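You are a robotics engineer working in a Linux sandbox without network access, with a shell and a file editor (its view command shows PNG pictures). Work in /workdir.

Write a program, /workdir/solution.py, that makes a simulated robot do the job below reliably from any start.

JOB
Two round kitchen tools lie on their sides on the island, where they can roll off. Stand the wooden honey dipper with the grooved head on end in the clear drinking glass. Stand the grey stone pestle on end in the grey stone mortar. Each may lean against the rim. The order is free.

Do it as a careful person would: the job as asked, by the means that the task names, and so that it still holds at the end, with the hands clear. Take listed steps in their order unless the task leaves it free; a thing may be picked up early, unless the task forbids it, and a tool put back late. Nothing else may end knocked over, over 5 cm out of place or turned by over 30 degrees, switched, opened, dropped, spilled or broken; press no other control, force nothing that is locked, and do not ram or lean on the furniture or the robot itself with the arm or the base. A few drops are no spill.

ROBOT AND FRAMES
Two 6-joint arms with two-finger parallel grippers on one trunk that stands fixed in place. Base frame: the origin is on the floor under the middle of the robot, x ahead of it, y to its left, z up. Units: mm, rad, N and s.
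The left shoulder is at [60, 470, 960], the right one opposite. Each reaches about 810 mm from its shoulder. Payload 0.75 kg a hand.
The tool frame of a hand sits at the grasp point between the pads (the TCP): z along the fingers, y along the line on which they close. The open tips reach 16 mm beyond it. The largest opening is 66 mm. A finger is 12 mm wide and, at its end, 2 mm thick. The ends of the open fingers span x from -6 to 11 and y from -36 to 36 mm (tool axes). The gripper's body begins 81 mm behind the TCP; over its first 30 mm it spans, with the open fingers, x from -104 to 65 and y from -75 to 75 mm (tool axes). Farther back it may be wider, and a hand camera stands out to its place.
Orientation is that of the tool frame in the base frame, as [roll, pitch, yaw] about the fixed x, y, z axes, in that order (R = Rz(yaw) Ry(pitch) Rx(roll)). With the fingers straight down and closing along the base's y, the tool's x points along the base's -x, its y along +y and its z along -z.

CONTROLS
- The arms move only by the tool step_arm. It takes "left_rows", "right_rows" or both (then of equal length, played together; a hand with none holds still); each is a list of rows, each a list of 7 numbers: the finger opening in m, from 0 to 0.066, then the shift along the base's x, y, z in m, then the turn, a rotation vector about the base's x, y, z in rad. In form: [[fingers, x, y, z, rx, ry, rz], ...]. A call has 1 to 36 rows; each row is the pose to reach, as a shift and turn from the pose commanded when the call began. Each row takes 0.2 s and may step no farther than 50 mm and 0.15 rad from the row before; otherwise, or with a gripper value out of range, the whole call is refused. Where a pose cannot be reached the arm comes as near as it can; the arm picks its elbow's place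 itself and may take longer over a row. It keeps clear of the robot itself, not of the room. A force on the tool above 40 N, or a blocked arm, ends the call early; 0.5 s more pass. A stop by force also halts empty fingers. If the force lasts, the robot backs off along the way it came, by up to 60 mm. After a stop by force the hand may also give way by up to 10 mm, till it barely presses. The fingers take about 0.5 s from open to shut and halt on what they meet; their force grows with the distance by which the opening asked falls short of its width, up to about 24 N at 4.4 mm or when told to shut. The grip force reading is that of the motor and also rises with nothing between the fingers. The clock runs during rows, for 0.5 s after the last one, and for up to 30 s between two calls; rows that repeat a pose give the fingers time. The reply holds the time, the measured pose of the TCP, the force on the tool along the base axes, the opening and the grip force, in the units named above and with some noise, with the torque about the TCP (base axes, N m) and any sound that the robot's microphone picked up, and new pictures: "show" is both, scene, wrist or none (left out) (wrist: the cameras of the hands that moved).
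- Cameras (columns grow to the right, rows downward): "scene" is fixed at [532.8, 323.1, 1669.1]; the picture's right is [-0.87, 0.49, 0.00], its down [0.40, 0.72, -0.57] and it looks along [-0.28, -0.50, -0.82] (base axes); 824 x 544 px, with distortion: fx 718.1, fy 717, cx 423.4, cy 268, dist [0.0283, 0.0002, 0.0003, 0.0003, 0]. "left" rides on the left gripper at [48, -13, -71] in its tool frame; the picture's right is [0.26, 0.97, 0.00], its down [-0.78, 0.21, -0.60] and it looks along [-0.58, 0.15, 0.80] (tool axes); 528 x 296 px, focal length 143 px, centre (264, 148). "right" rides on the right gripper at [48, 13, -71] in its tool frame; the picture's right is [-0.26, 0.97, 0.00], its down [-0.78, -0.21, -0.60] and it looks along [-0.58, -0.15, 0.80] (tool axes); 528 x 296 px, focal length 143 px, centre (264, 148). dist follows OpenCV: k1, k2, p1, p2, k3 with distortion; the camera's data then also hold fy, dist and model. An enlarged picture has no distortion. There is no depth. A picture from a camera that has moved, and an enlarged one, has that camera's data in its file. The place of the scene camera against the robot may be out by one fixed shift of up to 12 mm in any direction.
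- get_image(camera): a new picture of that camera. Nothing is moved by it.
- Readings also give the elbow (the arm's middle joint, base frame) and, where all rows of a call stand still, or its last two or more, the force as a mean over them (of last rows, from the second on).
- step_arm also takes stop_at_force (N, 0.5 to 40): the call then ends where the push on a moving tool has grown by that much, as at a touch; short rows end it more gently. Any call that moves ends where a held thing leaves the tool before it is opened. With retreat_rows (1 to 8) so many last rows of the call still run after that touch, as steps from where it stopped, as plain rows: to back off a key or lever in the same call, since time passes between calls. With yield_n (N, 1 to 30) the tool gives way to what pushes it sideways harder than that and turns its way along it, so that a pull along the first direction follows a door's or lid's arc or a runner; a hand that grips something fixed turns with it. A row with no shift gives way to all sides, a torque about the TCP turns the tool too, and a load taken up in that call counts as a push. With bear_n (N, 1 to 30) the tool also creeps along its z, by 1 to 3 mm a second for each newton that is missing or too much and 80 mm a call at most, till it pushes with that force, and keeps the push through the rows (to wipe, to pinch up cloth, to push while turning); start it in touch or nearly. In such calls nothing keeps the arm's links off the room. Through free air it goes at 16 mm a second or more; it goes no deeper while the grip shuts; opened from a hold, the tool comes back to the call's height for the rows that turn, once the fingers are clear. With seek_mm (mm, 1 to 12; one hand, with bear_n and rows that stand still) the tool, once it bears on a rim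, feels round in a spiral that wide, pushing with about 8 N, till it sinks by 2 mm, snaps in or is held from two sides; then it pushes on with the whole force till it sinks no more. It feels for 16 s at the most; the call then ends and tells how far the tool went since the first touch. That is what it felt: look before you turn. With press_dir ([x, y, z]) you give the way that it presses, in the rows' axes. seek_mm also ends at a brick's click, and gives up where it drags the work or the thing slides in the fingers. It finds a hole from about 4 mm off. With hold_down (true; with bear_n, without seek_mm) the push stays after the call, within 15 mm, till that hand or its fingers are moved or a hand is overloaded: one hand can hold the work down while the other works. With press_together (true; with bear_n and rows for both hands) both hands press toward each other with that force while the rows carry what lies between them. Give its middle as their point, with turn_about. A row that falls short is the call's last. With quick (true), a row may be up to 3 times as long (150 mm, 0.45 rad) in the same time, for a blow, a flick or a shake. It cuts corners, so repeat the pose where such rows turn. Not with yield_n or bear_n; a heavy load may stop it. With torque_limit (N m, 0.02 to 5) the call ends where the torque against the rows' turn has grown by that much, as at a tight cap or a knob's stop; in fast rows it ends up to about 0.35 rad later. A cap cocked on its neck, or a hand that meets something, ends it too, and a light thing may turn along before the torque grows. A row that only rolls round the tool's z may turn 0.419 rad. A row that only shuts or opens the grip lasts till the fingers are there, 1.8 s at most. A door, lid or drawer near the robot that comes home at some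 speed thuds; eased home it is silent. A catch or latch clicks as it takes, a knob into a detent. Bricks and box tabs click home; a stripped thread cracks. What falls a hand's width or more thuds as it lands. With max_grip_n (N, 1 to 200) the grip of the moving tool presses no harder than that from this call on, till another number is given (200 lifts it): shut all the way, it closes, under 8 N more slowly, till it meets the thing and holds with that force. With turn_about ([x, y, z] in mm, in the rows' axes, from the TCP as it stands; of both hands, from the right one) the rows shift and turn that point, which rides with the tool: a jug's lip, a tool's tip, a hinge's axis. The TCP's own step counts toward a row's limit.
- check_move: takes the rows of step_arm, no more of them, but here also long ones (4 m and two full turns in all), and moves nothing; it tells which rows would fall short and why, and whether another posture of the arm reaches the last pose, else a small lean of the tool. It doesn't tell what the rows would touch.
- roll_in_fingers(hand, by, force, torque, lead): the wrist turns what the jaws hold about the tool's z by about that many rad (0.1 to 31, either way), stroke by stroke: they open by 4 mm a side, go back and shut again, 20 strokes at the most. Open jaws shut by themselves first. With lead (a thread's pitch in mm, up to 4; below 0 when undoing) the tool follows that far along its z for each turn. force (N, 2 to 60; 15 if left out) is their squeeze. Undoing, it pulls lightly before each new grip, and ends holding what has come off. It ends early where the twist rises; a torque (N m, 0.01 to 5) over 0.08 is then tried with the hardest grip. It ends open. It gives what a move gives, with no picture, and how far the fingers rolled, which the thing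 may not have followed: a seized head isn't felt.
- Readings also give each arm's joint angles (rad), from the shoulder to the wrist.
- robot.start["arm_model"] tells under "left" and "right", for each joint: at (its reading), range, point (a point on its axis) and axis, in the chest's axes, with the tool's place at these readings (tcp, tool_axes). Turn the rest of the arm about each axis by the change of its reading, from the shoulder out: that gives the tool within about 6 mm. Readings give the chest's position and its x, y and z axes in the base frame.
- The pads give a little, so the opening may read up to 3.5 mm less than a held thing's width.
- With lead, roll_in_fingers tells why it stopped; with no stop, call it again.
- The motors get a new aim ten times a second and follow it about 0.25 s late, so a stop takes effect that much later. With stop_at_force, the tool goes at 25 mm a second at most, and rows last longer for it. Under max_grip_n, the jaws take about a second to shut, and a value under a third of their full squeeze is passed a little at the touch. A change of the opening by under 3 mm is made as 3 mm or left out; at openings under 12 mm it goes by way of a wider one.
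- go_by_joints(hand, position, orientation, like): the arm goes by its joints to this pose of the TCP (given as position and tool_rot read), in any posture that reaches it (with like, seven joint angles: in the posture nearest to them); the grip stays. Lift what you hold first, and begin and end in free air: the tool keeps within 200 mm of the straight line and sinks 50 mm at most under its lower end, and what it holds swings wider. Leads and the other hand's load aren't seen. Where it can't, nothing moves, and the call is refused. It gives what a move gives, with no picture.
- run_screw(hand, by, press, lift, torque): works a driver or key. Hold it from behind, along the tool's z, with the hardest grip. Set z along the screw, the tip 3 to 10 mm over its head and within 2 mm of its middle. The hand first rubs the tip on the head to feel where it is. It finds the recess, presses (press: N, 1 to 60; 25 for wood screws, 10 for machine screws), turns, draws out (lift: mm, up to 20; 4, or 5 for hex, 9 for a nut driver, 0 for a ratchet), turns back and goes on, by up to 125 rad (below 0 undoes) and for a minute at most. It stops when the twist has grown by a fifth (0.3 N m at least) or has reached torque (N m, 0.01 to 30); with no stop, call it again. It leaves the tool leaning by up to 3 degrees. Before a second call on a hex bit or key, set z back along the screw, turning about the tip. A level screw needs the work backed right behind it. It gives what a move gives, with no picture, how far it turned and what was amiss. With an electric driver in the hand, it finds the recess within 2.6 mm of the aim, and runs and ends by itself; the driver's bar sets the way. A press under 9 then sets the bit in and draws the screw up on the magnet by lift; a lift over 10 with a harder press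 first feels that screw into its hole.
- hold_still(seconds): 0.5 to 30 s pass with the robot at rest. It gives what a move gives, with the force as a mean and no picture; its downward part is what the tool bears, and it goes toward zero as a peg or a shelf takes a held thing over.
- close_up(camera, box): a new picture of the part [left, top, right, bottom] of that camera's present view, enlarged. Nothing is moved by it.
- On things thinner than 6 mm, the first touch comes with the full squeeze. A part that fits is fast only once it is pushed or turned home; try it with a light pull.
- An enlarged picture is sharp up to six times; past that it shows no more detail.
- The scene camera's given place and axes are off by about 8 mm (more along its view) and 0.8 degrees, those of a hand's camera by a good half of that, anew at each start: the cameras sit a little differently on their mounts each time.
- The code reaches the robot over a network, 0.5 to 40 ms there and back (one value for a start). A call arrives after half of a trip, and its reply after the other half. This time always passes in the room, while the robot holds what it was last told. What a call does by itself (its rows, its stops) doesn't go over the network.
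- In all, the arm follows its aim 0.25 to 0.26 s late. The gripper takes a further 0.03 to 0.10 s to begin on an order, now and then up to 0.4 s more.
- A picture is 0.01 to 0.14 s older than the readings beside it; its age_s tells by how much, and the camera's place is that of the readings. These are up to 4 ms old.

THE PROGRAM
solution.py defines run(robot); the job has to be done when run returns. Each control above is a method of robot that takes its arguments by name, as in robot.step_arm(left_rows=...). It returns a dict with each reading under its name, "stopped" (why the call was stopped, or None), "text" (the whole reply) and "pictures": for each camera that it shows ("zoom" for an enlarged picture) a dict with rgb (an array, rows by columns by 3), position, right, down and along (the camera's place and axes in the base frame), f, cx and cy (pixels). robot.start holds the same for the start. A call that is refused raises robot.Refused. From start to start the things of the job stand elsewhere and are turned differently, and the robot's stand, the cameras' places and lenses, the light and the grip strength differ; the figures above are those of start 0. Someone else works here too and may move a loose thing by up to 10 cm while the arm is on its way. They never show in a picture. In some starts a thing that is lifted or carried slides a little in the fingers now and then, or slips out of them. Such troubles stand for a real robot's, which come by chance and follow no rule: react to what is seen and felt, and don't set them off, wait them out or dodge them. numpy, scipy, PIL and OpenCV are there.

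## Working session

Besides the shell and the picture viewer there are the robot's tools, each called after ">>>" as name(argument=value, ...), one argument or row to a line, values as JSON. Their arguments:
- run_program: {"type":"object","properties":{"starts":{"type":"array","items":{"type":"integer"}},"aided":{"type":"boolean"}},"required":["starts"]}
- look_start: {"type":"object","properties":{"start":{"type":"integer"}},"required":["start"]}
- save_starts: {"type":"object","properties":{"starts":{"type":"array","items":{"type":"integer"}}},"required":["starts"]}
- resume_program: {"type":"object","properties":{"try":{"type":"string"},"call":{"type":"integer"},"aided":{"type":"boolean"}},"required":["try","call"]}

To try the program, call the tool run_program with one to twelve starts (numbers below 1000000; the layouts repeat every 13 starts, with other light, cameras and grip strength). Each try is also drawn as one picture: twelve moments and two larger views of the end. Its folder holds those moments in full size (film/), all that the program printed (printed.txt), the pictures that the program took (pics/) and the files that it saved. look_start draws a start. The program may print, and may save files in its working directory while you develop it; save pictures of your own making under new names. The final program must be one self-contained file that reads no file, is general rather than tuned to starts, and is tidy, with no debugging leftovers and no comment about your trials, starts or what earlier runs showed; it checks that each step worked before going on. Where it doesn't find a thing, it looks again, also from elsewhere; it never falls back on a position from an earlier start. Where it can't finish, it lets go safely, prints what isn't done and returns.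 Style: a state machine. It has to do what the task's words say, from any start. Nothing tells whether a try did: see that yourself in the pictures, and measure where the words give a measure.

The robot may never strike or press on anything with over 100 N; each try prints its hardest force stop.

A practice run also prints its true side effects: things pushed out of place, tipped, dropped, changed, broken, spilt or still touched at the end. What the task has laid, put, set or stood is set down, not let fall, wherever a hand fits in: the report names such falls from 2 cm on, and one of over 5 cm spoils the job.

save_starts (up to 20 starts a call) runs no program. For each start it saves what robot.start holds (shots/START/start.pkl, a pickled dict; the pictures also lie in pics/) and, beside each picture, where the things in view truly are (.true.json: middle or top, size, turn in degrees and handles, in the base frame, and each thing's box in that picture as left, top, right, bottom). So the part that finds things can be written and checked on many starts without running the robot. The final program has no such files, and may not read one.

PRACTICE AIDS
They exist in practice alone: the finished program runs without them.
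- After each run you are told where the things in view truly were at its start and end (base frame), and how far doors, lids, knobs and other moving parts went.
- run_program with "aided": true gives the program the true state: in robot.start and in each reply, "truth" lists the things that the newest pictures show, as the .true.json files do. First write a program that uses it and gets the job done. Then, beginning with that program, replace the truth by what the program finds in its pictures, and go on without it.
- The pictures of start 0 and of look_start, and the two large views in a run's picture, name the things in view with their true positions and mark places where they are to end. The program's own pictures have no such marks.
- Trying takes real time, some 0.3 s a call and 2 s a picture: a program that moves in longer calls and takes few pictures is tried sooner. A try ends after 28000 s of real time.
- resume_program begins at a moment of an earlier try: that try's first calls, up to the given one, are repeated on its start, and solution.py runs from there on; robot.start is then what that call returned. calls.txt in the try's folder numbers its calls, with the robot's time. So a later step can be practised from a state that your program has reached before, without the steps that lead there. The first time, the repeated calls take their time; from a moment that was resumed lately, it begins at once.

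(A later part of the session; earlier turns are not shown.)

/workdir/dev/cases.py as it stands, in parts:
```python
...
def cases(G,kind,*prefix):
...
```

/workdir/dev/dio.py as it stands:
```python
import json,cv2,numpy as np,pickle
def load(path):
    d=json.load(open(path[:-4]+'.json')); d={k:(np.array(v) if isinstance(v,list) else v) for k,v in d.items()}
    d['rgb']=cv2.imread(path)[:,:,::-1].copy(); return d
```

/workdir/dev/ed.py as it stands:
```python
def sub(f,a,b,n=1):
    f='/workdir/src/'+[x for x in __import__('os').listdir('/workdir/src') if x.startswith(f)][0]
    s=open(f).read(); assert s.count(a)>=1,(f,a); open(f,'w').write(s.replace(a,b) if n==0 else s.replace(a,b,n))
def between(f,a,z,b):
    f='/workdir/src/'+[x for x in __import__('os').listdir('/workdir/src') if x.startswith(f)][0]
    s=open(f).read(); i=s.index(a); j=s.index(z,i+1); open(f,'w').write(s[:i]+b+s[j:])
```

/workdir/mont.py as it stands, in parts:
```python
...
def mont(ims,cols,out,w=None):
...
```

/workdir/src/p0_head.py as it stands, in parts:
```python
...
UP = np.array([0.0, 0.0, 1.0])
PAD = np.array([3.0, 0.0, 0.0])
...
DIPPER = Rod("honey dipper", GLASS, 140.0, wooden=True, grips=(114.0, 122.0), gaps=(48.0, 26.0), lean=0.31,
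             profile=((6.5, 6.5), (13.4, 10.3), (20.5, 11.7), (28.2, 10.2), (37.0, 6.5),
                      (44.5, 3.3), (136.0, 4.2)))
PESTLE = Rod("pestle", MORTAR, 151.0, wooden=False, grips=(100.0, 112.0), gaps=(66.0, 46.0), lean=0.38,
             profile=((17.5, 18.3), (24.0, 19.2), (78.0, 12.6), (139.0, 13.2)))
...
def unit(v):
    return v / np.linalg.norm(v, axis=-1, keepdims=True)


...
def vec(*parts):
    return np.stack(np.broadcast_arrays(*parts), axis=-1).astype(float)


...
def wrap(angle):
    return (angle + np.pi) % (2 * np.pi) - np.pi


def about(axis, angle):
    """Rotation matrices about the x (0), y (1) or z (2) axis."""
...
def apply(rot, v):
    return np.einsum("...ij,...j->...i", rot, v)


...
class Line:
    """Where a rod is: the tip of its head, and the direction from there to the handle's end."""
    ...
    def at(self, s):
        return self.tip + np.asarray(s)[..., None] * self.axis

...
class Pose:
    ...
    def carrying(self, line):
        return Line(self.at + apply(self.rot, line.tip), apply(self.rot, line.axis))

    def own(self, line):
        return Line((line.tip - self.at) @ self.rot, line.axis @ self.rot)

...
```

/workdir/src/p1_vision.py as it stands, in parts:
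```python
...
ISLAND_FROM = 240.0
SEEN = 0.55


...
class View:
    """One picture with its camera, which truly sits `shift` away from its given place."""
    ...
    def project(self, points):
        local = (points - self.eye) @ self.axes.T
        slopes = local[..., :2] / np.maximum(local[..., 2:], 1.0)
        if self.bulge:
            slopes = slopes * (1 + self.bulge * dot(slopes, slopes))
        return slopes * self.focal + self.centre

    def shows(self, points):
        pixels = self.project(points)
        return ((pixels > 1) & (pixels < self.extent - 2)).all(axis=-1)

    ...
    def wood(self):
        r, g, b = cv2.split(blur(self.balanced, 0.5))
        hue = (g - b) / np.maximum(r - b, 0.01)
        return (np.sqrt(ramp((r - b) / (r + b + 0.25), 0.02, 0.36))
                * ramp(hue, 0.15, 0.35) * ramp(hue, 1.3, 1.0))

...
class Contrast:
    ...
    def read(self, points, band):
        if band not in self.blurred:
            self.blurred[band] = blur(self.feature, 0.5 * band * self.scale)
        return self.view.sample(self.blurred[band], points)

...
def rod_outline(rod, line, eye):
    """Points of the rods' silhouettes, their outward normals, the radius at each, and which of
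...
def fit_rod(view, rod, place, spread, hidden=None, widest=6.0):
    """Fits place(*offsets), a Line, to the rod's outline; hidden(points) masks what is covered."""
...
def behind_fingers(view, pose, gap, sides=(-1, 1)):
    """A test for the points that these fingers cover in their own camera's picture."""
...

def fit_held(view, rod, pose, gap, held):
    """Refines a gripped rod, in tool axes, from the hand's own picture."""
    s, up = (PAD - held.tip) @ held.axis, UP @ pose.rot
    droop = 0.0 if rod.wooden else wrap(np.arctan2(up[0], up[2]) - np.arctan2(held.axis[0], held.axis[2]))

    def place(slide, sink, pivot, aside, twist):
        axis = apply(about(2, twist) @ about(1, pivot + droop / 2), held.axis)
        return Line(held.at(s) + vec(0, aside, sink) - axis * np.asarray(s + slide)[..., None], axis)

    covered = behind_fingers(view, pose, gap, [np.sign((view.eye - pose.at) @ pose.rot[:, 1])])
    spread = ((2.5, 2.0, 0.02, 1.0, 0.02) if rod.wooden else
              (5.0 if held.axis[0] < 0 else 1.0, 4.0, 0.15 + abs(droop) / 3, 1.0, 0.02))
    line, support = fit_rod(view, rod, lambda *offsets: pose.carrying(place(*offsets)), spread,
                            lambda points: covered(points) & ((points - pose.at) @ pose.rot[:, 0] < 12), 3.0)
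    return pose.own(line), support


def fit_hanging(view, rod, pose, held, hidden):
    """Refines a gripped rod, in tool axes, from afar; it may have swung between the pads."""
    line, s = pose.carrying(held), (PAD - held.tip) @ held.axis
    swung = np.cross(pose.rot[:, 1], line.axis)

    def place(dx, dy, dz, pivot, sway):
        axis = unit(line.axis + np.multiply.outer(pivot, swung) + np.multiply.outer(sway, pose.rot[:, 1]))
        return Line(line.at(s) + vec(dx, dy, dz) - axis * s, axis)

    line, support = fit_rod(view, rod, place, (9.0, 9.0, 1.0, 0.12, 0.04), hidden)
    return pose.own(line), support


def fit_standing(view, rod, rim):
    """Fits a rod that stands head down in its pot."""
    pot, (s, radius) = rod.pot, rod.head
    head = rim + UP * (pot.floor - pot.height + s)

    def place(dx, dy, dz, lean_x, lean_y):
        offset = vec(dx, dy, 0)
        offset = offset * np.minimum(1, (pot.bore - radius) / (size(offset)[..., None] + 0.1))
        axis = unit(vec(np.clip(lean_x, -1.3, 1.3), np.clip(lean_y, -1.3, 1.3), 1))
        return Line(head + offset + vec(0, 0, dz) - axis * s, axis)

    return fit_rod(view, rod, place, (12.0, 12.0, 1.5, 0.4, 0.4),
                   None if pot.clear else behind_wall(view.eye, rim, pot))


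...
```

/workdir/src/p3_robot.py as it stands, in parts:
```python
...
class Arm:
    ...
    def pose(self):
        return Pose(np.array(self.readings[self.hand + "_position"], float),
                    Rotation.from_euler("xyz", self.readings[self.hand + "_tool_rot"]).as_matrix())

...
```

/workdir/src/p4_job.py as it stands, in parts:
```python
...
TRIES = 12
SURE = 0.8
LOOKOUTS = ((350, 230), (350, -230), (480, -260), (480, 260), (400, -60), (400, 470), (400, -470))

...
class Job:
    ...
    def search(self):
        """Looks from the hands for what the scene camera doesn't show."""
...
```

```bash
cd /workdir && cat > t16.py <<'E'
import sys; sys.path.insert(0,'dev')
from cases import *; from mont import mont
from multiprocessing import Pool
exec(''.join(open(f).read() for f in sorted(glob.glob('src/p[012]*.py'))))
C=[c for c in cases(globals(),'fit_held','010','011','012','013','014') if c['rod'] is DIPPER]
pr=None
for c in C:
    m=re.search(r' s (\d+) z0 (\S+) tilt (\S+)',c['line']); 
    if c['state']=='lift': pr=float(m[2]),np.radians(float(m[3]))
    side=1 if ((c['truth']['honey dipper']-c['pose'].at)@c['pose'].rot)[0]>0 else -1
    ax=vec(-side*np.cos(pr[1]),0,-np.sin(pr[1])); c['held']=Line(PAD+vec(0,0,pr[0])-ax*122,ax); c['side']=side
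def fit(view,rod,pose,gap,held,sl):
    s=(PAD-held.tip)@held.axis
    def place(slide, sink, pivot, aside, twist):
        axis = apply(about(2, twist) @ about(1, pivot), held.axis)
        return Line(held.at(s) + vec(0, aside, sink) - axis * np.asarray(s + slide)[..., None], axis)
    covered = behind_fingers(view, pose, gap, [np.sign((view.eye - pose.at) @ pose.rot[:, 1])])
    line, support = fit_rod(view, rod, lambda *offsets: pose.carrying(place(*offsets)), (sl,2.0,0.02,1.0,0.02),
                            lambda points: covered(points) & ((points - pose.at) @ pose.rot[:, 0] < 12), 3.0)
    return pose.own(line), support
def one(k):
    c=C[k]; P=c['pose']; v=View(load(c['file']),P.rot@c['mount']); h=c['held']
    tr=70+(PAD-(c['truth']['honey dipper']-P.at)@P.rot)@h.axis; s0=(PAD-h.tip)@h.axis
    out=[]
    for sl in (2.5,7,16):
        l,sup=fit(v,DIPPER,P,c['gap']+2,h,sl); out+=[(PAD-l.tip)@l.axis,sup]
    return c['run'],c['state'],c['side'],tr,*out
with Pool(8) as p: R=p.map(one,range(len(C)))
for r in R: print('%s %-7s %2d true %.0f | %.0f %.2f | %.0f %.2f | %.0f %.2f'%r)
E
nproc; time python t16.py
```

```text
2
010_start11 lift     1 true 123 | 124 0.92 | 124 0.92 | 124 0.92
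010_start11 line_up  1 true 109 | 116 0.92 | 115 0.92 | 115 0.92
010_start11 lower    1 true 110 | 117 0.92 | 113 0.93 | 113 0.93
010_start2 lift     1 true 124 | 126 0.91 | 126 0.91 | 126 0.91
010_start2 line_up  1 true 123 | 126 0.76 | 125 0.89 | 126 0.76
010_start2 lower    1 true 123 | 126 0.91 | 125 0.91 | 126 0.91
011_start13 lift     1 true 120 | 125 0.92 | 125 0.92 | 125 0.92
011_start13 line_up  1 true 117 | 124 0.92 | 123 0.92 | 123 0.92
011_start13 lower    1 true 115 | 124 0.92 | 124 0.92 | 124 0.92
011_start14 lift     1 true 133 | 131 0.92 | 131 0.92 | 131 0.92
011_start14 line_up  1 true 129 | 128 0.69 | 141 0.84 | 141 0.84
011_start14 lower    1 true 129 | 131 0.82 | 132 0.81 | 132 0.81
011_start16 lift     1 true 117 | 122 0.92 | 122 0.92 | 122 0.92
011_start16 line_up  1 true 110 | 121 0.92 | 116 0.92 | 116 0.92
011_start16 lower    1 true 108 | 120 0.92 | 115 0.92 | 115 0.92
011_start17 lift    -1 true 124 | 122 0.94 | 122 0.94 | 122 0.94
011_start17 line_up -1 true 129 | 121 0.93 | 121 0.93 | 121 0.93
011_start17 lower   -1 true 129 | 121 0.92 | 122 0.93 | 121 0.93
011_start18 lift     1 true 129 | 129 0.92 | 129 0.92 | 129 0.92
011_start18 line_up  1 true 125 | 129 0.91 | 130 0.91 | 130 0.91
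011_start18 lower    1 true 125 | 127 0.90 | 127 0.91 | 131 0.85
011_start19 lift     1 true 132 | 128 0.90 | 129 0.90 | 129 0.90
011_start19 line_up  1 true 129 | 128 0.92 | 129 0.92 | 129 0.92
011_start19 lower    1 true 131 | 128 0.92 | 129 0.92 | 129 0.92
012_start13 lift     1 true 121 | 125 0.92 | 125 0.92 | 125 0.92
012_start13 line_up  1 true 118 | 125 0.92 | 124 0.92 | 124 0.92
012_start13 lower    1 true 116 | 125 0.92 | 125 0.92 | 125 0.92
012_start14 lift     1 true 127 | 126 0.91 | 126 0.91 | 127 0.91
012_start14 line_up  1 true 122 | 120 0.86 | 119 0.86 | 119 0.86
012_start14 lower    1 true 123 | 121 0.88 | 120 0.89 | 120 0.89
012_start20 lift     1 true 125 | 126 0.92 | 126 0.92 | 126 0.92
012_start20 line_up  1 true 125 | 126 0.55 | 126 0.55 | 145 0.61
012_start20 lower    1 true 124 | 125 0.66 | 145 0.72 | 146 0.77
012_start21 lift     1 true 119 | 128 0.73 | 144 0.89 | 144 0.89
012_start21 line_up  1 true 115 | 125 0.78 | 146 0.86 | 147 0.86
012_start21 line_up  1 true 115 | 124 0.81 | 146 0.86 | 147 0.86
012_start21 lower    1 true 113 | 128 0.62 | 147 0.86 | 147 0.86
012_start22 lift     1 true 127 | 124 0.92 | 125 0.92 | 124 0.92
012_start22 line_up  1 true 117 | 123 0.70 | 123 0.70 | 142 0.64
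012_start22 lower    1 true 119 | 123 0.80 | 124 0.82 | 143 0.78
012_start23 lift     1 true 122 | 125 0.91 | 125 0.91 | 125 0.91
012_start23 line_up  1 true 119 | 126 0.92 | 126 0.92 | 126 0.92
012_start23 lower    1 true 117 | 125 0.92 | 125 0.92 | 125 0.92
012_start24 lift     1 true 122 | 122 0.90 | 122 0.90 | 122 0.90
012_start24 line_up  1 true 129 | 121 0.90 | 121 0.90 | 121 0.90
012_start24 lower    1 true 128 | 121 0.90 | 121 0.90 | 121 0.90
012_start25 lift     1 true 131 | 130 0.92 | 131 0.91 | 131 0.91
012_start25 line_up  1 true 131 | 129 0.84 | 129 0.84 | 145 0.85
012_start25 lower    1 true 132 | 128 0.92 | 128 0.92 | 128 0.92
013_start14 lift     1 true 133 | 131 0.91 | 132 0.90 | 132 0.90
013_start14 line_up  1 true 133 | 131 0.61 | 141 0.65 | 142 0.65
013_start14 lower    1 true 135 | 131 0.65 | 141 0.74 | 142 0.77
013_start20 lift     1 true 129 | 127 0.92 | 128 0.92 | 128 0.92
013_start20 line_up  1 true 129 | 128 0.54 | 128 0.54 | 144 0.58
013_start20 lower    1 true 129 | 128 0.69 | 144 0.76 | 144 0.75
013_start21 lift     1 true 120 | 127 0.72 | 141 0.90 | 141 0.90
013_start21 line_up  1 true 116 | 128 0.76 | 128 0.76 | 144 0.81
013_start21 lower    1 true 113 | 127 0.79 | 128 0.79 | 144 0.84
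013_start22 lift     1 true 128 | 125 0.91 | 125 0.91 | 125 0.91
013_start22 line_up  1 true 121 | 124 0.87 | 126 0.86 | 126 0.86
013_start22 lower    1 true 124 | 127 0.89 | 127 0.89 | 127 0.89
013_start24 lift     1 true 119 | 120 0.91 | 118 0.92 | 118 0.92
013_start24 line_up  1 true 121 | 119 0.89 | 119 0.89 | 119 0.89
013_start24 lower    1 true 121 | 119 0.89 | 119 0.89 | 119 0.89
013_start26 lift     1 true 124 | 126 0.92 | 127 0.92 | 127 0.92
013_start26 line_up  1 true 120 | 124 0.92 | 123 0.92 | 123 0.92
013_start26 lower    1 true 119 | 124 0.91 | 124 0.91 | 124 0.91
013_start28 lift     1 true 127 | 127 0.90 | 128 0.90 | 128 0.90
013_start28 line_up  1 true 127 | 128 0.86 | 129 0.86 | 144 0.88
013_start28 lower    1 true 128 | 129 0.91 | 129 0.91 | 144 0.90
013_start29 lift     1 true 124 | 127 0.92 | 127 0.92 | 127 0.92
013_start29 line_up  1 true 123 | 124 0.91 | 124 0.91 | 124 0.91
013_start29 lower    1 true 120 | 123 0.90 | 123 0.91 | 123 0.91
014_start22 lift     1 true 78 | 121 0.71 | 116 0.72 | 76 0.94
014_start22 line_up  1 true 72 | 120 0.66 | 113 0.67 | 76 0.93
014_start22 line_up  1 true 75 | 123 0.64 | 110 0.65 | 75 0.93
014_start22 lower    1 true 78 | 127 0.67 | 76 0.94 | 76 0.94
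014_start27 lift     1 true 128 | 127 0.91 | 129 0.91 | 129 0.91
014_start27 line_up  1 true 127 | 129 0.66 | 129 0.73 | 129 0.73
014_start27 lower    1 true 128 | 128 0.86 | 129 0.86 | 142 0.81
014_start40 lift     1 true 131 | 130 0.91 | 131 0.91 | 131 0.91
014_start40 line_up  1 true 132 | 130 0.57 | 140 0.66 | 140 0.66
014_start40 lower    1 true 131 | 129 0.67 | 140 0.82 | 141 0.82
014_start53 lift     1 true 126 | 129 0.90 | 129 0.90 | 130 0.90
014_start53 line_up  1 true 127 | 131 0.74 | 132 0.77 | 143 0.80
014_start53 lower    1 true 127 | 130 0.82 | 145 0.87 | 145 0.87
real	0m38.122s
user	1m11.288s
sys	0m2.399s
```

```bash
cd /workdir && cat > t17.py <<'E'
exec(open('t16.py').read().split('def one')[0])
ims=[]
for key in [('012_start21','lift'),('012_start21','lower'),('013_start20','lower'),('014_start40','lower'),('014_start53','lower'),('013_start14','lower'),('013_start29','lower'),('014_start22','lower')]:
    c=[c for c in C if (c['run'],c['state'])==key][0]; P=c['pose']; v=View(load(c['file']),P.rot@c['mount'])
    l,sup=fit(v,DIPPER,P,c['gap']+2,c['held'],16); L=P.carrying(l)
    u=v.project(P.carrying(c['held']).at(35)).astype(int); x0,y0=max(u[0]-45,0),max(u[1]-60,0)
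    im=cv2.resize(np.ascontiguousarray(v.rgb.astype(np.uint8)[y0:y0+130,x0:x0+90,::-1]),None,fx=3,fy=3,interpolation=cv2.INTER_CUBIC)
    w=cv2.resize((v.wood[y0:y0+130,x0:x0+90]*255).astype(np.uint8),None,fx=3,fy=3)[...,None].repeat(3,2).copy()
    for p in v.project(rod_outline(DIPPER,Line(L.tip[None],L.axis[None]),v.eye)[0])[0]: cv2.circle(w,tuple(((p-[x0,y0]+.5)*3).astype(int).tolist()),2,(0,0,255),-1)
    ims+=[im,w]
mont(ims,8,'m.png',200)
E
python t17.py
```

```text
(no output)
```

View /workdir/m.png

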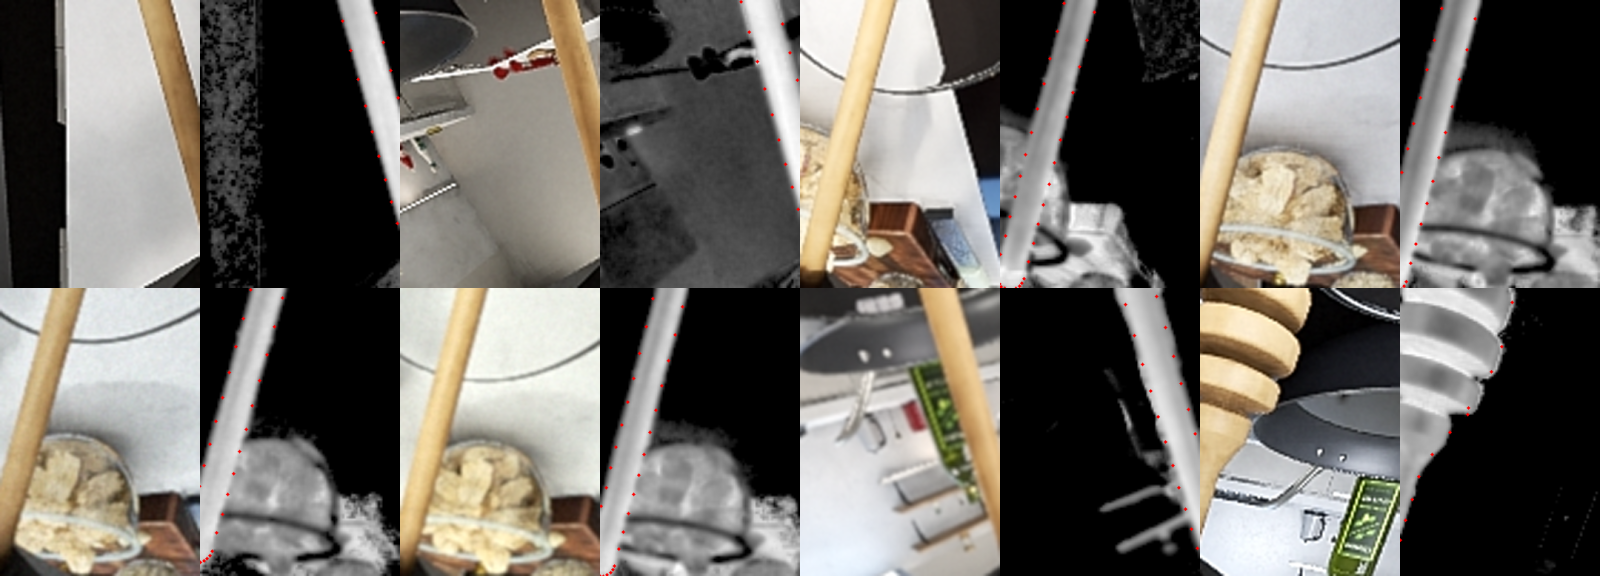

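```bash
cd /workdir && cat > t17.py <<'E'
exec(open('t16.py').read().split('def one')[0])
ims=[]
for key in [('012_start21','lift'),('013_start20','lower'),('014_start40','lower'),('013_start29','lower'),('010_start11','lift'),('010_start11','lower'),('011_start16','lower'),('012_start24','lower'),('011_start17','lower')]:
    c=[c for c in C if (c['run'],c['state'])==key][0]; P=c['pose']; v=View(load(c['file']),P.rot@c['mount'])
    l,sup=fit(v,DIPPER,P,c['gap']+2,c['held'],16); L=P.carrying(l)
    im=np.ascontiguousarray(v.rgb.astype(np.uint8)[:,:,::-1])
    for p in v.project(rod_outline(DIPPER,Line(L.tip[None],L.axis[None]),v.eye)[0])[0]: cv2.circle(im,tuple(p.round().astype(int).tolist()),1,(0,0,255),-1)
    ims+=[im[:,130:400].copy()]
mont(ims,5,'m.png',300)
E
python t17.py
```

```text
(no output)
```

View /workdir/m.png

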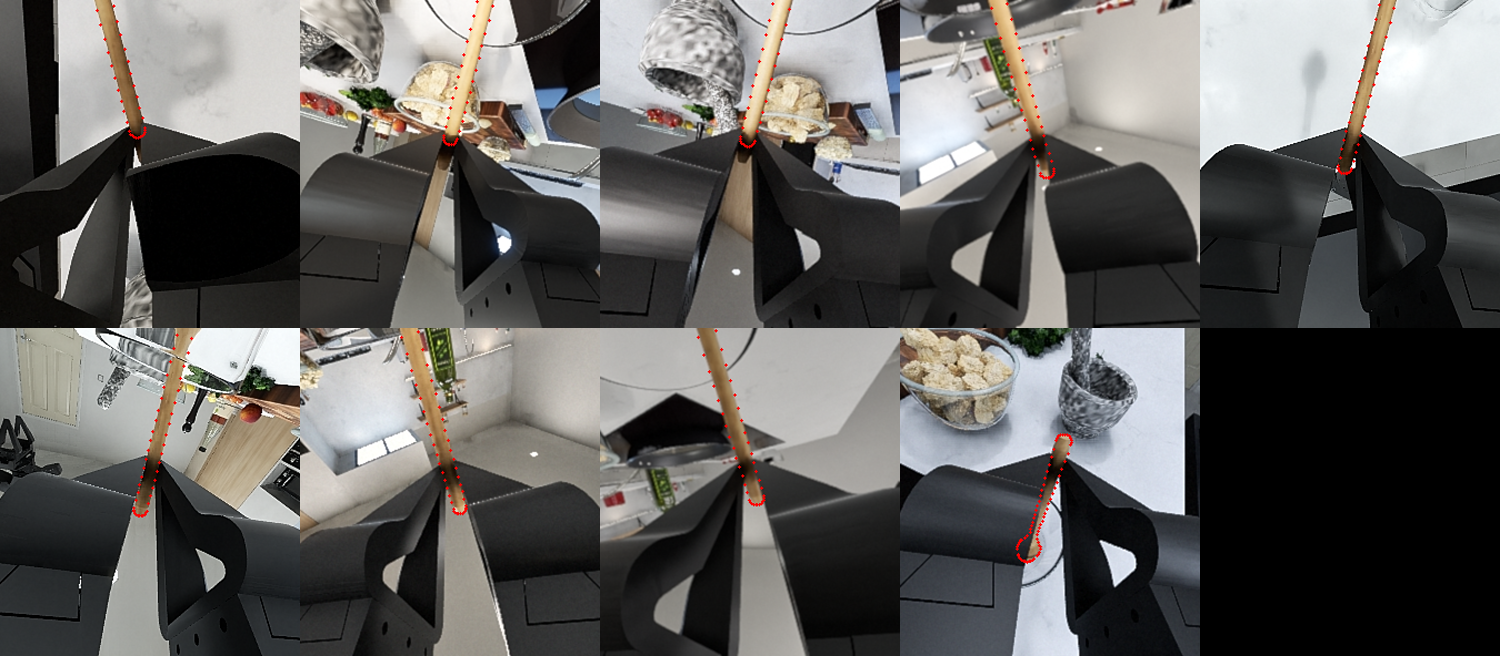

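```bash
cd /workdir && cat > t17.py <<'E'
exec(open('t16.py').read().split('def fit(')[0])
def fit(view,rod,pose,gap,held,sl,mode):
    s=(PAD-held.tip)@held.axis
    def place(slide, sink, pivot, aside, twist):
        axis = apply(about(2, twist) @ about(1, pivot), held.axis)
        return Line(held.at(s) + vec(0, aside, sink) - axis * np.minimum(s + slide,rod.length-6)[..., None], axis)
    covered = behind_fingers(view, pose, gap, [np.sign((view.eye - pose.at) @ pose.rot[:, 1])])
    def hidden(points):
        x=(points - pose.at) @ pose.rot[:, 0]
        if mode==0 or held.axis[0]>0: return covered(points) & (x < 12)
        return (x<12)&(np.arange(x.shape[-1])<x.shape[-1]-10)
    line, support = fit_rod(view, rod, lambda *offsets: pose.carrying(place(*offsets)), (sl,2.0,0.02,1.0,0.02), hidden, 3.0)
    return pose.own(line), support
def one(k):
    c=C[k]; P=c['pose']; v=View(load(c['file']),P.rot@c['mount']); h=c['held']
    tr=70+(PAD-(c['truth']['honey dipper']-P.at)@P.rot)@h.axis; s0=(PAD-h.tip)@h.axis
    out=[]
    for sl,mode in ((16,0),(4,1),(16,1)):
        l,sup=fit(v,DIPPER,P,c['gap']+2,h,sl,mode); out+=[(PAD-l.tip)@l.axis,sup]
    return c['run'],c['state'],c['side'],tr,*out
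with Pool(2) as p: R=p.map(one,range(len(C)))
last=None
for r in R:
    print(('\n'+r[0] if r[0]!=last else '')+' [%.0f: %.0f/%.2f %.0f/%.2f %.0f/%.2f]'%r[3:],end=''); last=r[0]
E
time python t17.py | sed 's/0\././g'
```

```text
010_start11 [123: 124/.92 124/.90 124/.90] [109: 115/.92 116/.90 115/.89] [110: 113/.93 117/.90 113/.90]
010_start2 [124: 126/.91 127/.89 127/.89] [123: 125/.76 123/.89 123/.89] [123: 125/.91 126/.89 126/.89]
011_start13 [120: 125/.92 125/.90 125/.90] [117: 123/.92 123/.90 123/.90] [115: 124/.92 124/.90 124/.90]
011_start14 [133: 132/.92 131/.91 131/.90] [129: 129/.67 128/.68 129/.65] [129: 132/.81 131/.78 131/.81]
011_start16 [117: 122/.92 122/.90 121/.90] [110: 116/.92 116/.89 116/.89] [108: 115/.92 120/.90 115/.90]
011_start17 [124: 122/.94 122/.94 122/.94] [129: 121/.93 121/.93 121/.93] [129: 121/.93 122/.93 121/.93]
011_start18 [129: 129/.92 129/.90 129/.90] [125: 130/.91 130/.90 130/.90] [125: 127/.90 127/.90 131/.85]
011_start19 [132: 129/.90 129/.90 129/.90] [129: 129/.91 129/.90 132/.90] [131: 129/.92 130/.90 130/.90]
012_start13 [121: 125/.92 125/.90 126/.90] [118: 124/.92 124/.90 124/.90] [116: 125/.92 125/.90 125/.90]
012_start14 [127: 127/.91 127/.90 127/.90] [122: 119/.86 119/.84 119/.84] [123: 120/.89 120/.90 120/.90]
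012_start20 [125: 126/.92 125/.90 125/.90] [125: 126/.55 126/.53 126/.48] [124: 126/.67 127/.66 127/.66]
012_start21 [119: 129/.76 129/.71 129/.70] [115: 128/.67 124/.76 134/.64] [115: 132/.70 123/.79 123/.76] [113: 133/.70 123/.76 134/.64]
012_start22 [127: 124/.92 125/.89 125/.89] [117: 124/.70 123/.61 124/.61] [119: 124/.82 125/.80 125/.79]
012_start23 [122: 125/.91 125/.90 125/.90] [119: 126/.92 126/.90 126/.90] [117: 125/.92 125/.90 125/.90]
012_start24 [122: 122/.90 122/.89 121/.89] [129: 121/.90 121/.89 121/.89] [128: 121/.90 121/.89 121/.89]
012_start25 [131: 131/.91 130/.90 130/.90] [131: 129/.84 129/.84 129/.84] [132: 128/.92 128/.90 128/.90]
013_start14 [133: 132/.90 132/.90 132/.90] [133: 133/.61 133/.60 133/.60] [135: 133/.71 132/.65 132/.65]
013_start20 [129: 128/.92 127/.90 128/.90] [129: 128/.57 128/.49 128/.49] [129: 128/.69 128/.65 128/.65]
013_start21 [120: 134/.81 128/.74 134/.71] [116: 133/.85 128/.76 133/.83] [113: 127/.79 128/.76 128/.76]
013_start22 [128: 125/.91 125/.89 125/.89] [121: 126/.86 126/.83 126/.83] [124: 127/.89 126/.86 126/.86]
013_start24 [119: 118/.92 118/.89 118/.90] [121: 119/.89 118/.89 118/.89] [121: 119/.89 118/.89 117/.89]
013_start26 [124: 127/.92 128/.90 128/.90] [120: 123/.92 123/.89 123/.89] [119: 124/.91 124/.89 124/.89]
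013_start28 [127: 128/.90 128/.90 128/.90] [127: 129/.86 129/.84 129/.84] [128: 129/.91 129/.90 129/.90]
013_start29 [124: 127/.90 127/.90 127/.90] [123: 124/.91 123/.90 124/.90] [120: 123/.91 123/.90 123/.90]
014_start22 [78: 76/.94 121/.62 76/.89] [72: 76/.93 120/.55 76/.86] [75: 75/.93 125/.55 75/.86] [78: 76/.94 130/.55 76/.89]
014_start27 [128: 129/.91 128/.89 128/.89] [127: 129/.73 129/.58 129/.66] [128: 129/.86 127/.80 129/.83]
014_start40 [131: 131/.91 132/.90 132/.90] [132: 130/.59 130/.50 131/.53] [131: 131/.66 130/.62 131/.61]
014_start53 [126: 129/.90 129/.89 129/.89] [127: 132/.77 131/.68 132/.73] [127: 132/.84 130/.81 131/.77]
real	0m31.890s
user	0m59.051s
sys	0m2.128s
```

```bash
cd /workdir && python - <<'E'
import sys; sys.path.insert(0,'dev')
from ed import *
between('p1','def fit_held','def fit_standing','''def fit_held(view, rod, pose, gap, held):
    """Refines a gripped rod, in tool axes, from the hand's own picture.

    That it has slid along itself is believed only where its whole outline shows."""
    s, up = (PAD - held.tip) @ held.axis, UP @ pose.rot
    droop = 0.0 if rod.wooden else wrap(np.arctan2(up[0], up[2]) - np.arctan2(held.axis[0], held.axis[2]))

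    def place(slide, sink, pivot, aside, twist):
        axis = apply(about(2, twist) @ about(1, pivot + droop / 2), held.axis)
        return Line(held.at(s) + vec(0, aside, sink) - axis * np.minimum(s + slide, rod.length - 6)[..., None], axis)

    def hidden(points):
        return covered(points) & ((points - pose.at) @ pose.rot[:, 0] < 12)

    covered = behind_fingers(view, pose, gap, [np.sign((view.eye - pose.at) @ pose.rot[:, 1])])
    sink, pivot = (2.0, 0.02) if rod.wooden else (4.0, 0.15 + abs(droop) / 3)
    for slide in (16.0, 1.0):
        line, support = fit_rod(view, rod, lambda *offsets: pose.carrying(place(*offsets)),
                                (slide, sink, pivot, 1.0, 0.02), hidden, 3.0)
        if support > WHOLE:
            break
    return pose.own(line), support


def fit_hanging(view, rod, pose, held, hidden):
    """Refines a gripped rod, in tool axes, from afar; it may have swung or slid between the pads."""
    line, s = pose.carrying(held), (PAD - held.tip) @ held.axis
    swung = np.cross(pose.rot[:, 1], line.axis)

    def place(dx, dy, slide, pivot, sway):
        axis = unit(line.axis + np.multiply.outer(pivot, swung) + np.multiply.outer(sway, pose.rot[:, 1]))
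        return Line(line.at(s) + vec(dx, dy, 0) - axis * np.asarray(s + slide)[..., None], axis)

    line, support = fit_rod(view, rod, place, (8.0, 8.0, 5.0, 0.12, 0.04), hidden)
    return pose.own(line), support


''')
sub('p1','SEEN = 0.55\n','SEEN, SURE, WHOLE = 0.55, 0.8, 0.86\n')
sub('p4','SURE = 0.8\n','')
E
cat > t18.py <<'E'
import sys; sys.path.insert(0,'dev')
from cases import *; from mont import mont
from multiprocessing import Pool
exec(''.join(open(f).read() for f in sorted(glob.glob('src/p[012]*.py'))))
C=[c for c in cases(globals(),'fit_held','012','013','014') if c['rod'] is PESTLE]
def one(k):
    c=C[k]; P=c['pose']; v=View(load(c['file']),P.rot@c['mount'])
    m=re.search(r' s (\d+) z0 (\S+) tilt (\S+)',c['line']); s,z0,t=float(m[1]),float(m[2]),np.radians(float(m[3]))
    cen=(c['truth']['pestle']-P.at)@P.rot
    side=1 if cen[0]>0 else -1
    ax=vec(-side*np.cos(t),0,-np.sin(t)); out=[]
    for d in (0,18,-18):
        h=Line(PAD+vec(0,0,z0)-ax*(s+d),ax)
        l,sup=fit_held(v,PESTLE,P,c['gap']+2,h); out+=[(PAD-l.tip)@l.axis,np.degrees(np.arcsin(-l.axis[2])),sup]
    return c['run'],side,75.5+(PAD-cen)@ax,s,np.degrees(t),*out
with Pool(2) as p: R=p.map(one,range(len(C)))
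for r in R: print('%s %d true %.0f was %.0f t%.0f | %.0f t%.0f %.2f | %.0f t%.0f %.2f | %.0f t%.0f %.2f'%r)
E
time python t18.py
```

```text
012_start13 1 true 109 was 112 t26 | 112 t27 0.91 | 112 t27 0.91 | 112 t27 0.93
012_start13 1 true 113 was 111 t26 | 111 t26 0.93 | 111 t27 0.93 | 111 t27 0.93
012_start13 1 true 115 was 113 t28 | 115 t33 0.93 | 115 t33 0.93 | 115 t33 0.93
012_start13 1 true 114 was 111 t21 | 111 t21 0.91 | 111 t21 0.93 | 111 t21 0.93
012_start14 1 true 127 was 124 t69 | 123 t70 0.82 | 144 t72 0.80 | 126 t67 0.78
012_start14 1 true 128 was 126 t67 | 125 t68 0.68 | 143 t54 0.60 | 102 t66 0.62
012_start14 1 true 128 was 125 t68 | 124 t69 0.69 | 144 t54 0.63 | 98 t67 0.66
012_start20 1 true 62 was 128 t-16 | 127 t85 0.67 | 152 t-36 0.68 | 115 t71 0.55
012_start20 1 true 121 was 118 t17 | 119 t15 0.92 | 119 t15 0.92 | 119 t15 0.92
012_start20 1 true 121 was 121 t20 | 122 t22 0.90 | 122 t19 0.92 | 121 t21 0.90
012_start21 1 true 87 was 118 t4 | 125 t83 0.60 | 140 t85 0.57 | 105 t81 0.62
012_start21 1 true 123 was 108 t20 | 108 t20 0.50 | 127 t37 0.36 | 91 t7 0.45
012_start21 1 true 125 was 112 t19 | 112 t19 0.55 | 128 t27 0.41 | 97 t19 0.46
012_start21 1 true 128 was 107 t13 | 107 t12 0.42 | 120 t21 0.45 | 90 t3 0.37
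012_start21 1 true 128 was 112 t19 | 112 t19 0.49 | 127 t21 0.39 | 96 t8 0.44
012_start22 1 true 120 was 120 t73 | 119 t74 0.77 | 133 t76 0.74 | 97 t70 0.73
012_start22 1 true 125 was 112 t72 | 113 t75 0.64 | 121 t68 0.59 | 100 t67 0.54
012_start22 1 true 118 was 121 t41 | 121 t42 0.66 | 144 t55 0.61 | 112 t31 0.66
012_start22 1 true 126 was 112 t73 | 114 t77 0.66 | 121 t67 0.61 | 86 t74 0.71
012_start23 1 true 111 was 111 t65 | 107 t68 0.89 | 107 t69 0.88 | 107 t68 0.90
012_start23 1 true 108 was 106 t44 | 106 t44 0.71 | 121 t47 0.68 | 77 t66 0.75
012_start23 1 true 109 was 110 t65 | 107 t68 0.87 | 107 t68 0.87 | 108 t68 0.89
012_start24 -1 true 112 was 109 t12 | 110 t12 0.83 | 124 t18 0.78 | 91 t8 0.77
012_start24 -1 true 109 was 109 t22 | 110 t20 0.67 | 129 t22 0.63 | 96 t22 0.65
012_start24 -1 true 107 was 109 t8 | 109 t7 0.82 | 125 t11 0.72 | 90 t2 0.74
012_start25 1 true 111 was 114 t23 | 117 t27 0.93 | 117 t27 0.93 | 115 t23 0.93
012_start25 -1 true 116 was 118 t88 | 116 t88 0.91 | 116 t88 0.91 | 116 t88 0.91
012_start25 -1 true 122 was 115 t84 | 114 t84 0.66 | 117 t85 0.65 | 110 t81 0.68
012_start25 -1 true 121 was 116 t85 | 115 t84 0.62 | 117 t83 0.61 | 112 t83 0.64
013_start14 1 true 104 was 106 t19 | 109 t19 0.93 | 109 t19 0.93 | 109 t19 0.93
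013_start14 1 true 103 was 106 t18 | 106 t18 0.87 | 110 t20 0.88 | 106 t19 0.88
013_start14 1 true 105 was 107 t18 | 110 t18 0.92 | 110 t18 0.92 | 109 t18 0.92
013_start20 -1 true 108 was 97 t67 | 96 t68 0.77 | 111 t68 0.54 | 73 t64 0.50
013_start20 -1 true 110 was 98 t66 | 97 t66 0.43 | 119 t42 0.53 | 79 t24 0.40
013_start20 -1 true 109 was 97 t66 | 97 t68 0.40 | 112 t28 0.59 | 79 t25 0.48
013_start21 1 true 100 was 105 t15 | 110 t17 0.92 | 110 t18 0.92 | 110 t17 0.92
013_start21 1 true 103 was 104 t13 | 104 t12 0.92 | 104 t12 0.92 | 104 t12 0.92
013_start21 1 true 101 was 103 t12 | 103 t12 0.92 | 103 t12 0.92 | 103 t12 0.92
013_start22 1 true 113 was 112 t43 | 113 t45 0.88 | 112 t45 0.88 | 112 t45 0.88
013_start22 1 true 100 was 112 t41 | 113 t41 0.91 | 113 t41 0.91 | 112 t41 0.87
013_start22 1 true 101 was 113 t42 | 113 t42 0.91 | 113 t42 0.91 | 114 t37 0.91
013_start26 1 true 108 was 104 t74 | 104 t75 0.75 | 119 t77 0.80 | 84 t71 0.62
013_start26 1 true 109 was 97 t77 | 96 t77 0.59 | 106 t65 0.44 | 78 t75 0.44
013_start26 1 true 108 was 99 t79 | 98 t78 0.53 | 119 t79 0.43 | 79 t73 0.55
013_start28 1 true 108 was 105 t17 | 106 t17 0.93 | 109 t21 0.93 | 106 t17 0.93
013_start28 1 true 109 was 105 t16 | 105 t16 0.93 | 105 t16 0.93 | 105 t16 0.93
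013_start28 1 true 108 was 106 t16 | 106 t16 0.93 | 106 t16 0.93 | 106 t16 0.93
013_start29 1 true 111 was 106 t22 | 106 t23 0.93 | 107 t22 0.93 | 106 t23 0.93
013_start29 1 true 106 was 108 t22 | 109 t22 0.85 | 111 t20 0.87 | 108 t22 0.87
013_start29 1 true 106 was 104 t14 | 104 t14 0.87 | 104 t14 0.87 | 104 t14 0.87
014_start22 1 true 113 was 111 t38 | 113 t41 0.87 | 113 t42 0.87 | 113 t41 0.89
014_start22 1 true 100 was 111 t37 | 111 t37 0.88 | 114 t38 0.91 | 111 t37 0.88
014_start22 1 true 101 was 112 t35 | 115 t40 0.93 | 115 t40 0.93 | 115 t36 0.91
014_start27 1 true 105 was 107 t25 | 106 t25 0.85 | 109 t23 0.89 | 90 t5 0.72
014_start27 1 true 97 was 107 t26 | 107 t25 0.89 | 107 t26 0.89 | 107 t25 0.89
014_start27 1 true 96 was 107 t26 | 107 t26 0.89 | 107 t26 0.91 | 107 t26 0.89
014_start40 1 true 106 was 105 t9 | 110 t11 0.90 | 110 t11 0.90 | 105 t9 0.91
014_start40 1 true 107 was 105 t7 | 110 t6 0.88 | 110 t9 0.90 | 105 t6 0.88
014_start40 1 true 108 was 106 t5 | 105 t5 0.87 | 105 t6 0.91 | 106 t5 0.89
014_start53 1 true 103 was 106 t29 | 107 t29 0.93 | 109 t28 0.93 | 107 t29 0.93
014_start53 1 true 100 was 104 t22 | 102 t19 0.93 | 103 t20 0.93 | 101 t19 0.93
014_start53 1 true 102 was 104 t21 | 104 t21 0.91 | 102 t23 0.91 | 102 t23 0.93
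014_start53 1 true 103 was 103 t21 | 103 t21 0.93 | 103 t21 0.93 | 102 t21 0.93
real	0m35.982s
user	1m7.948s
sys	0m1.471s
```

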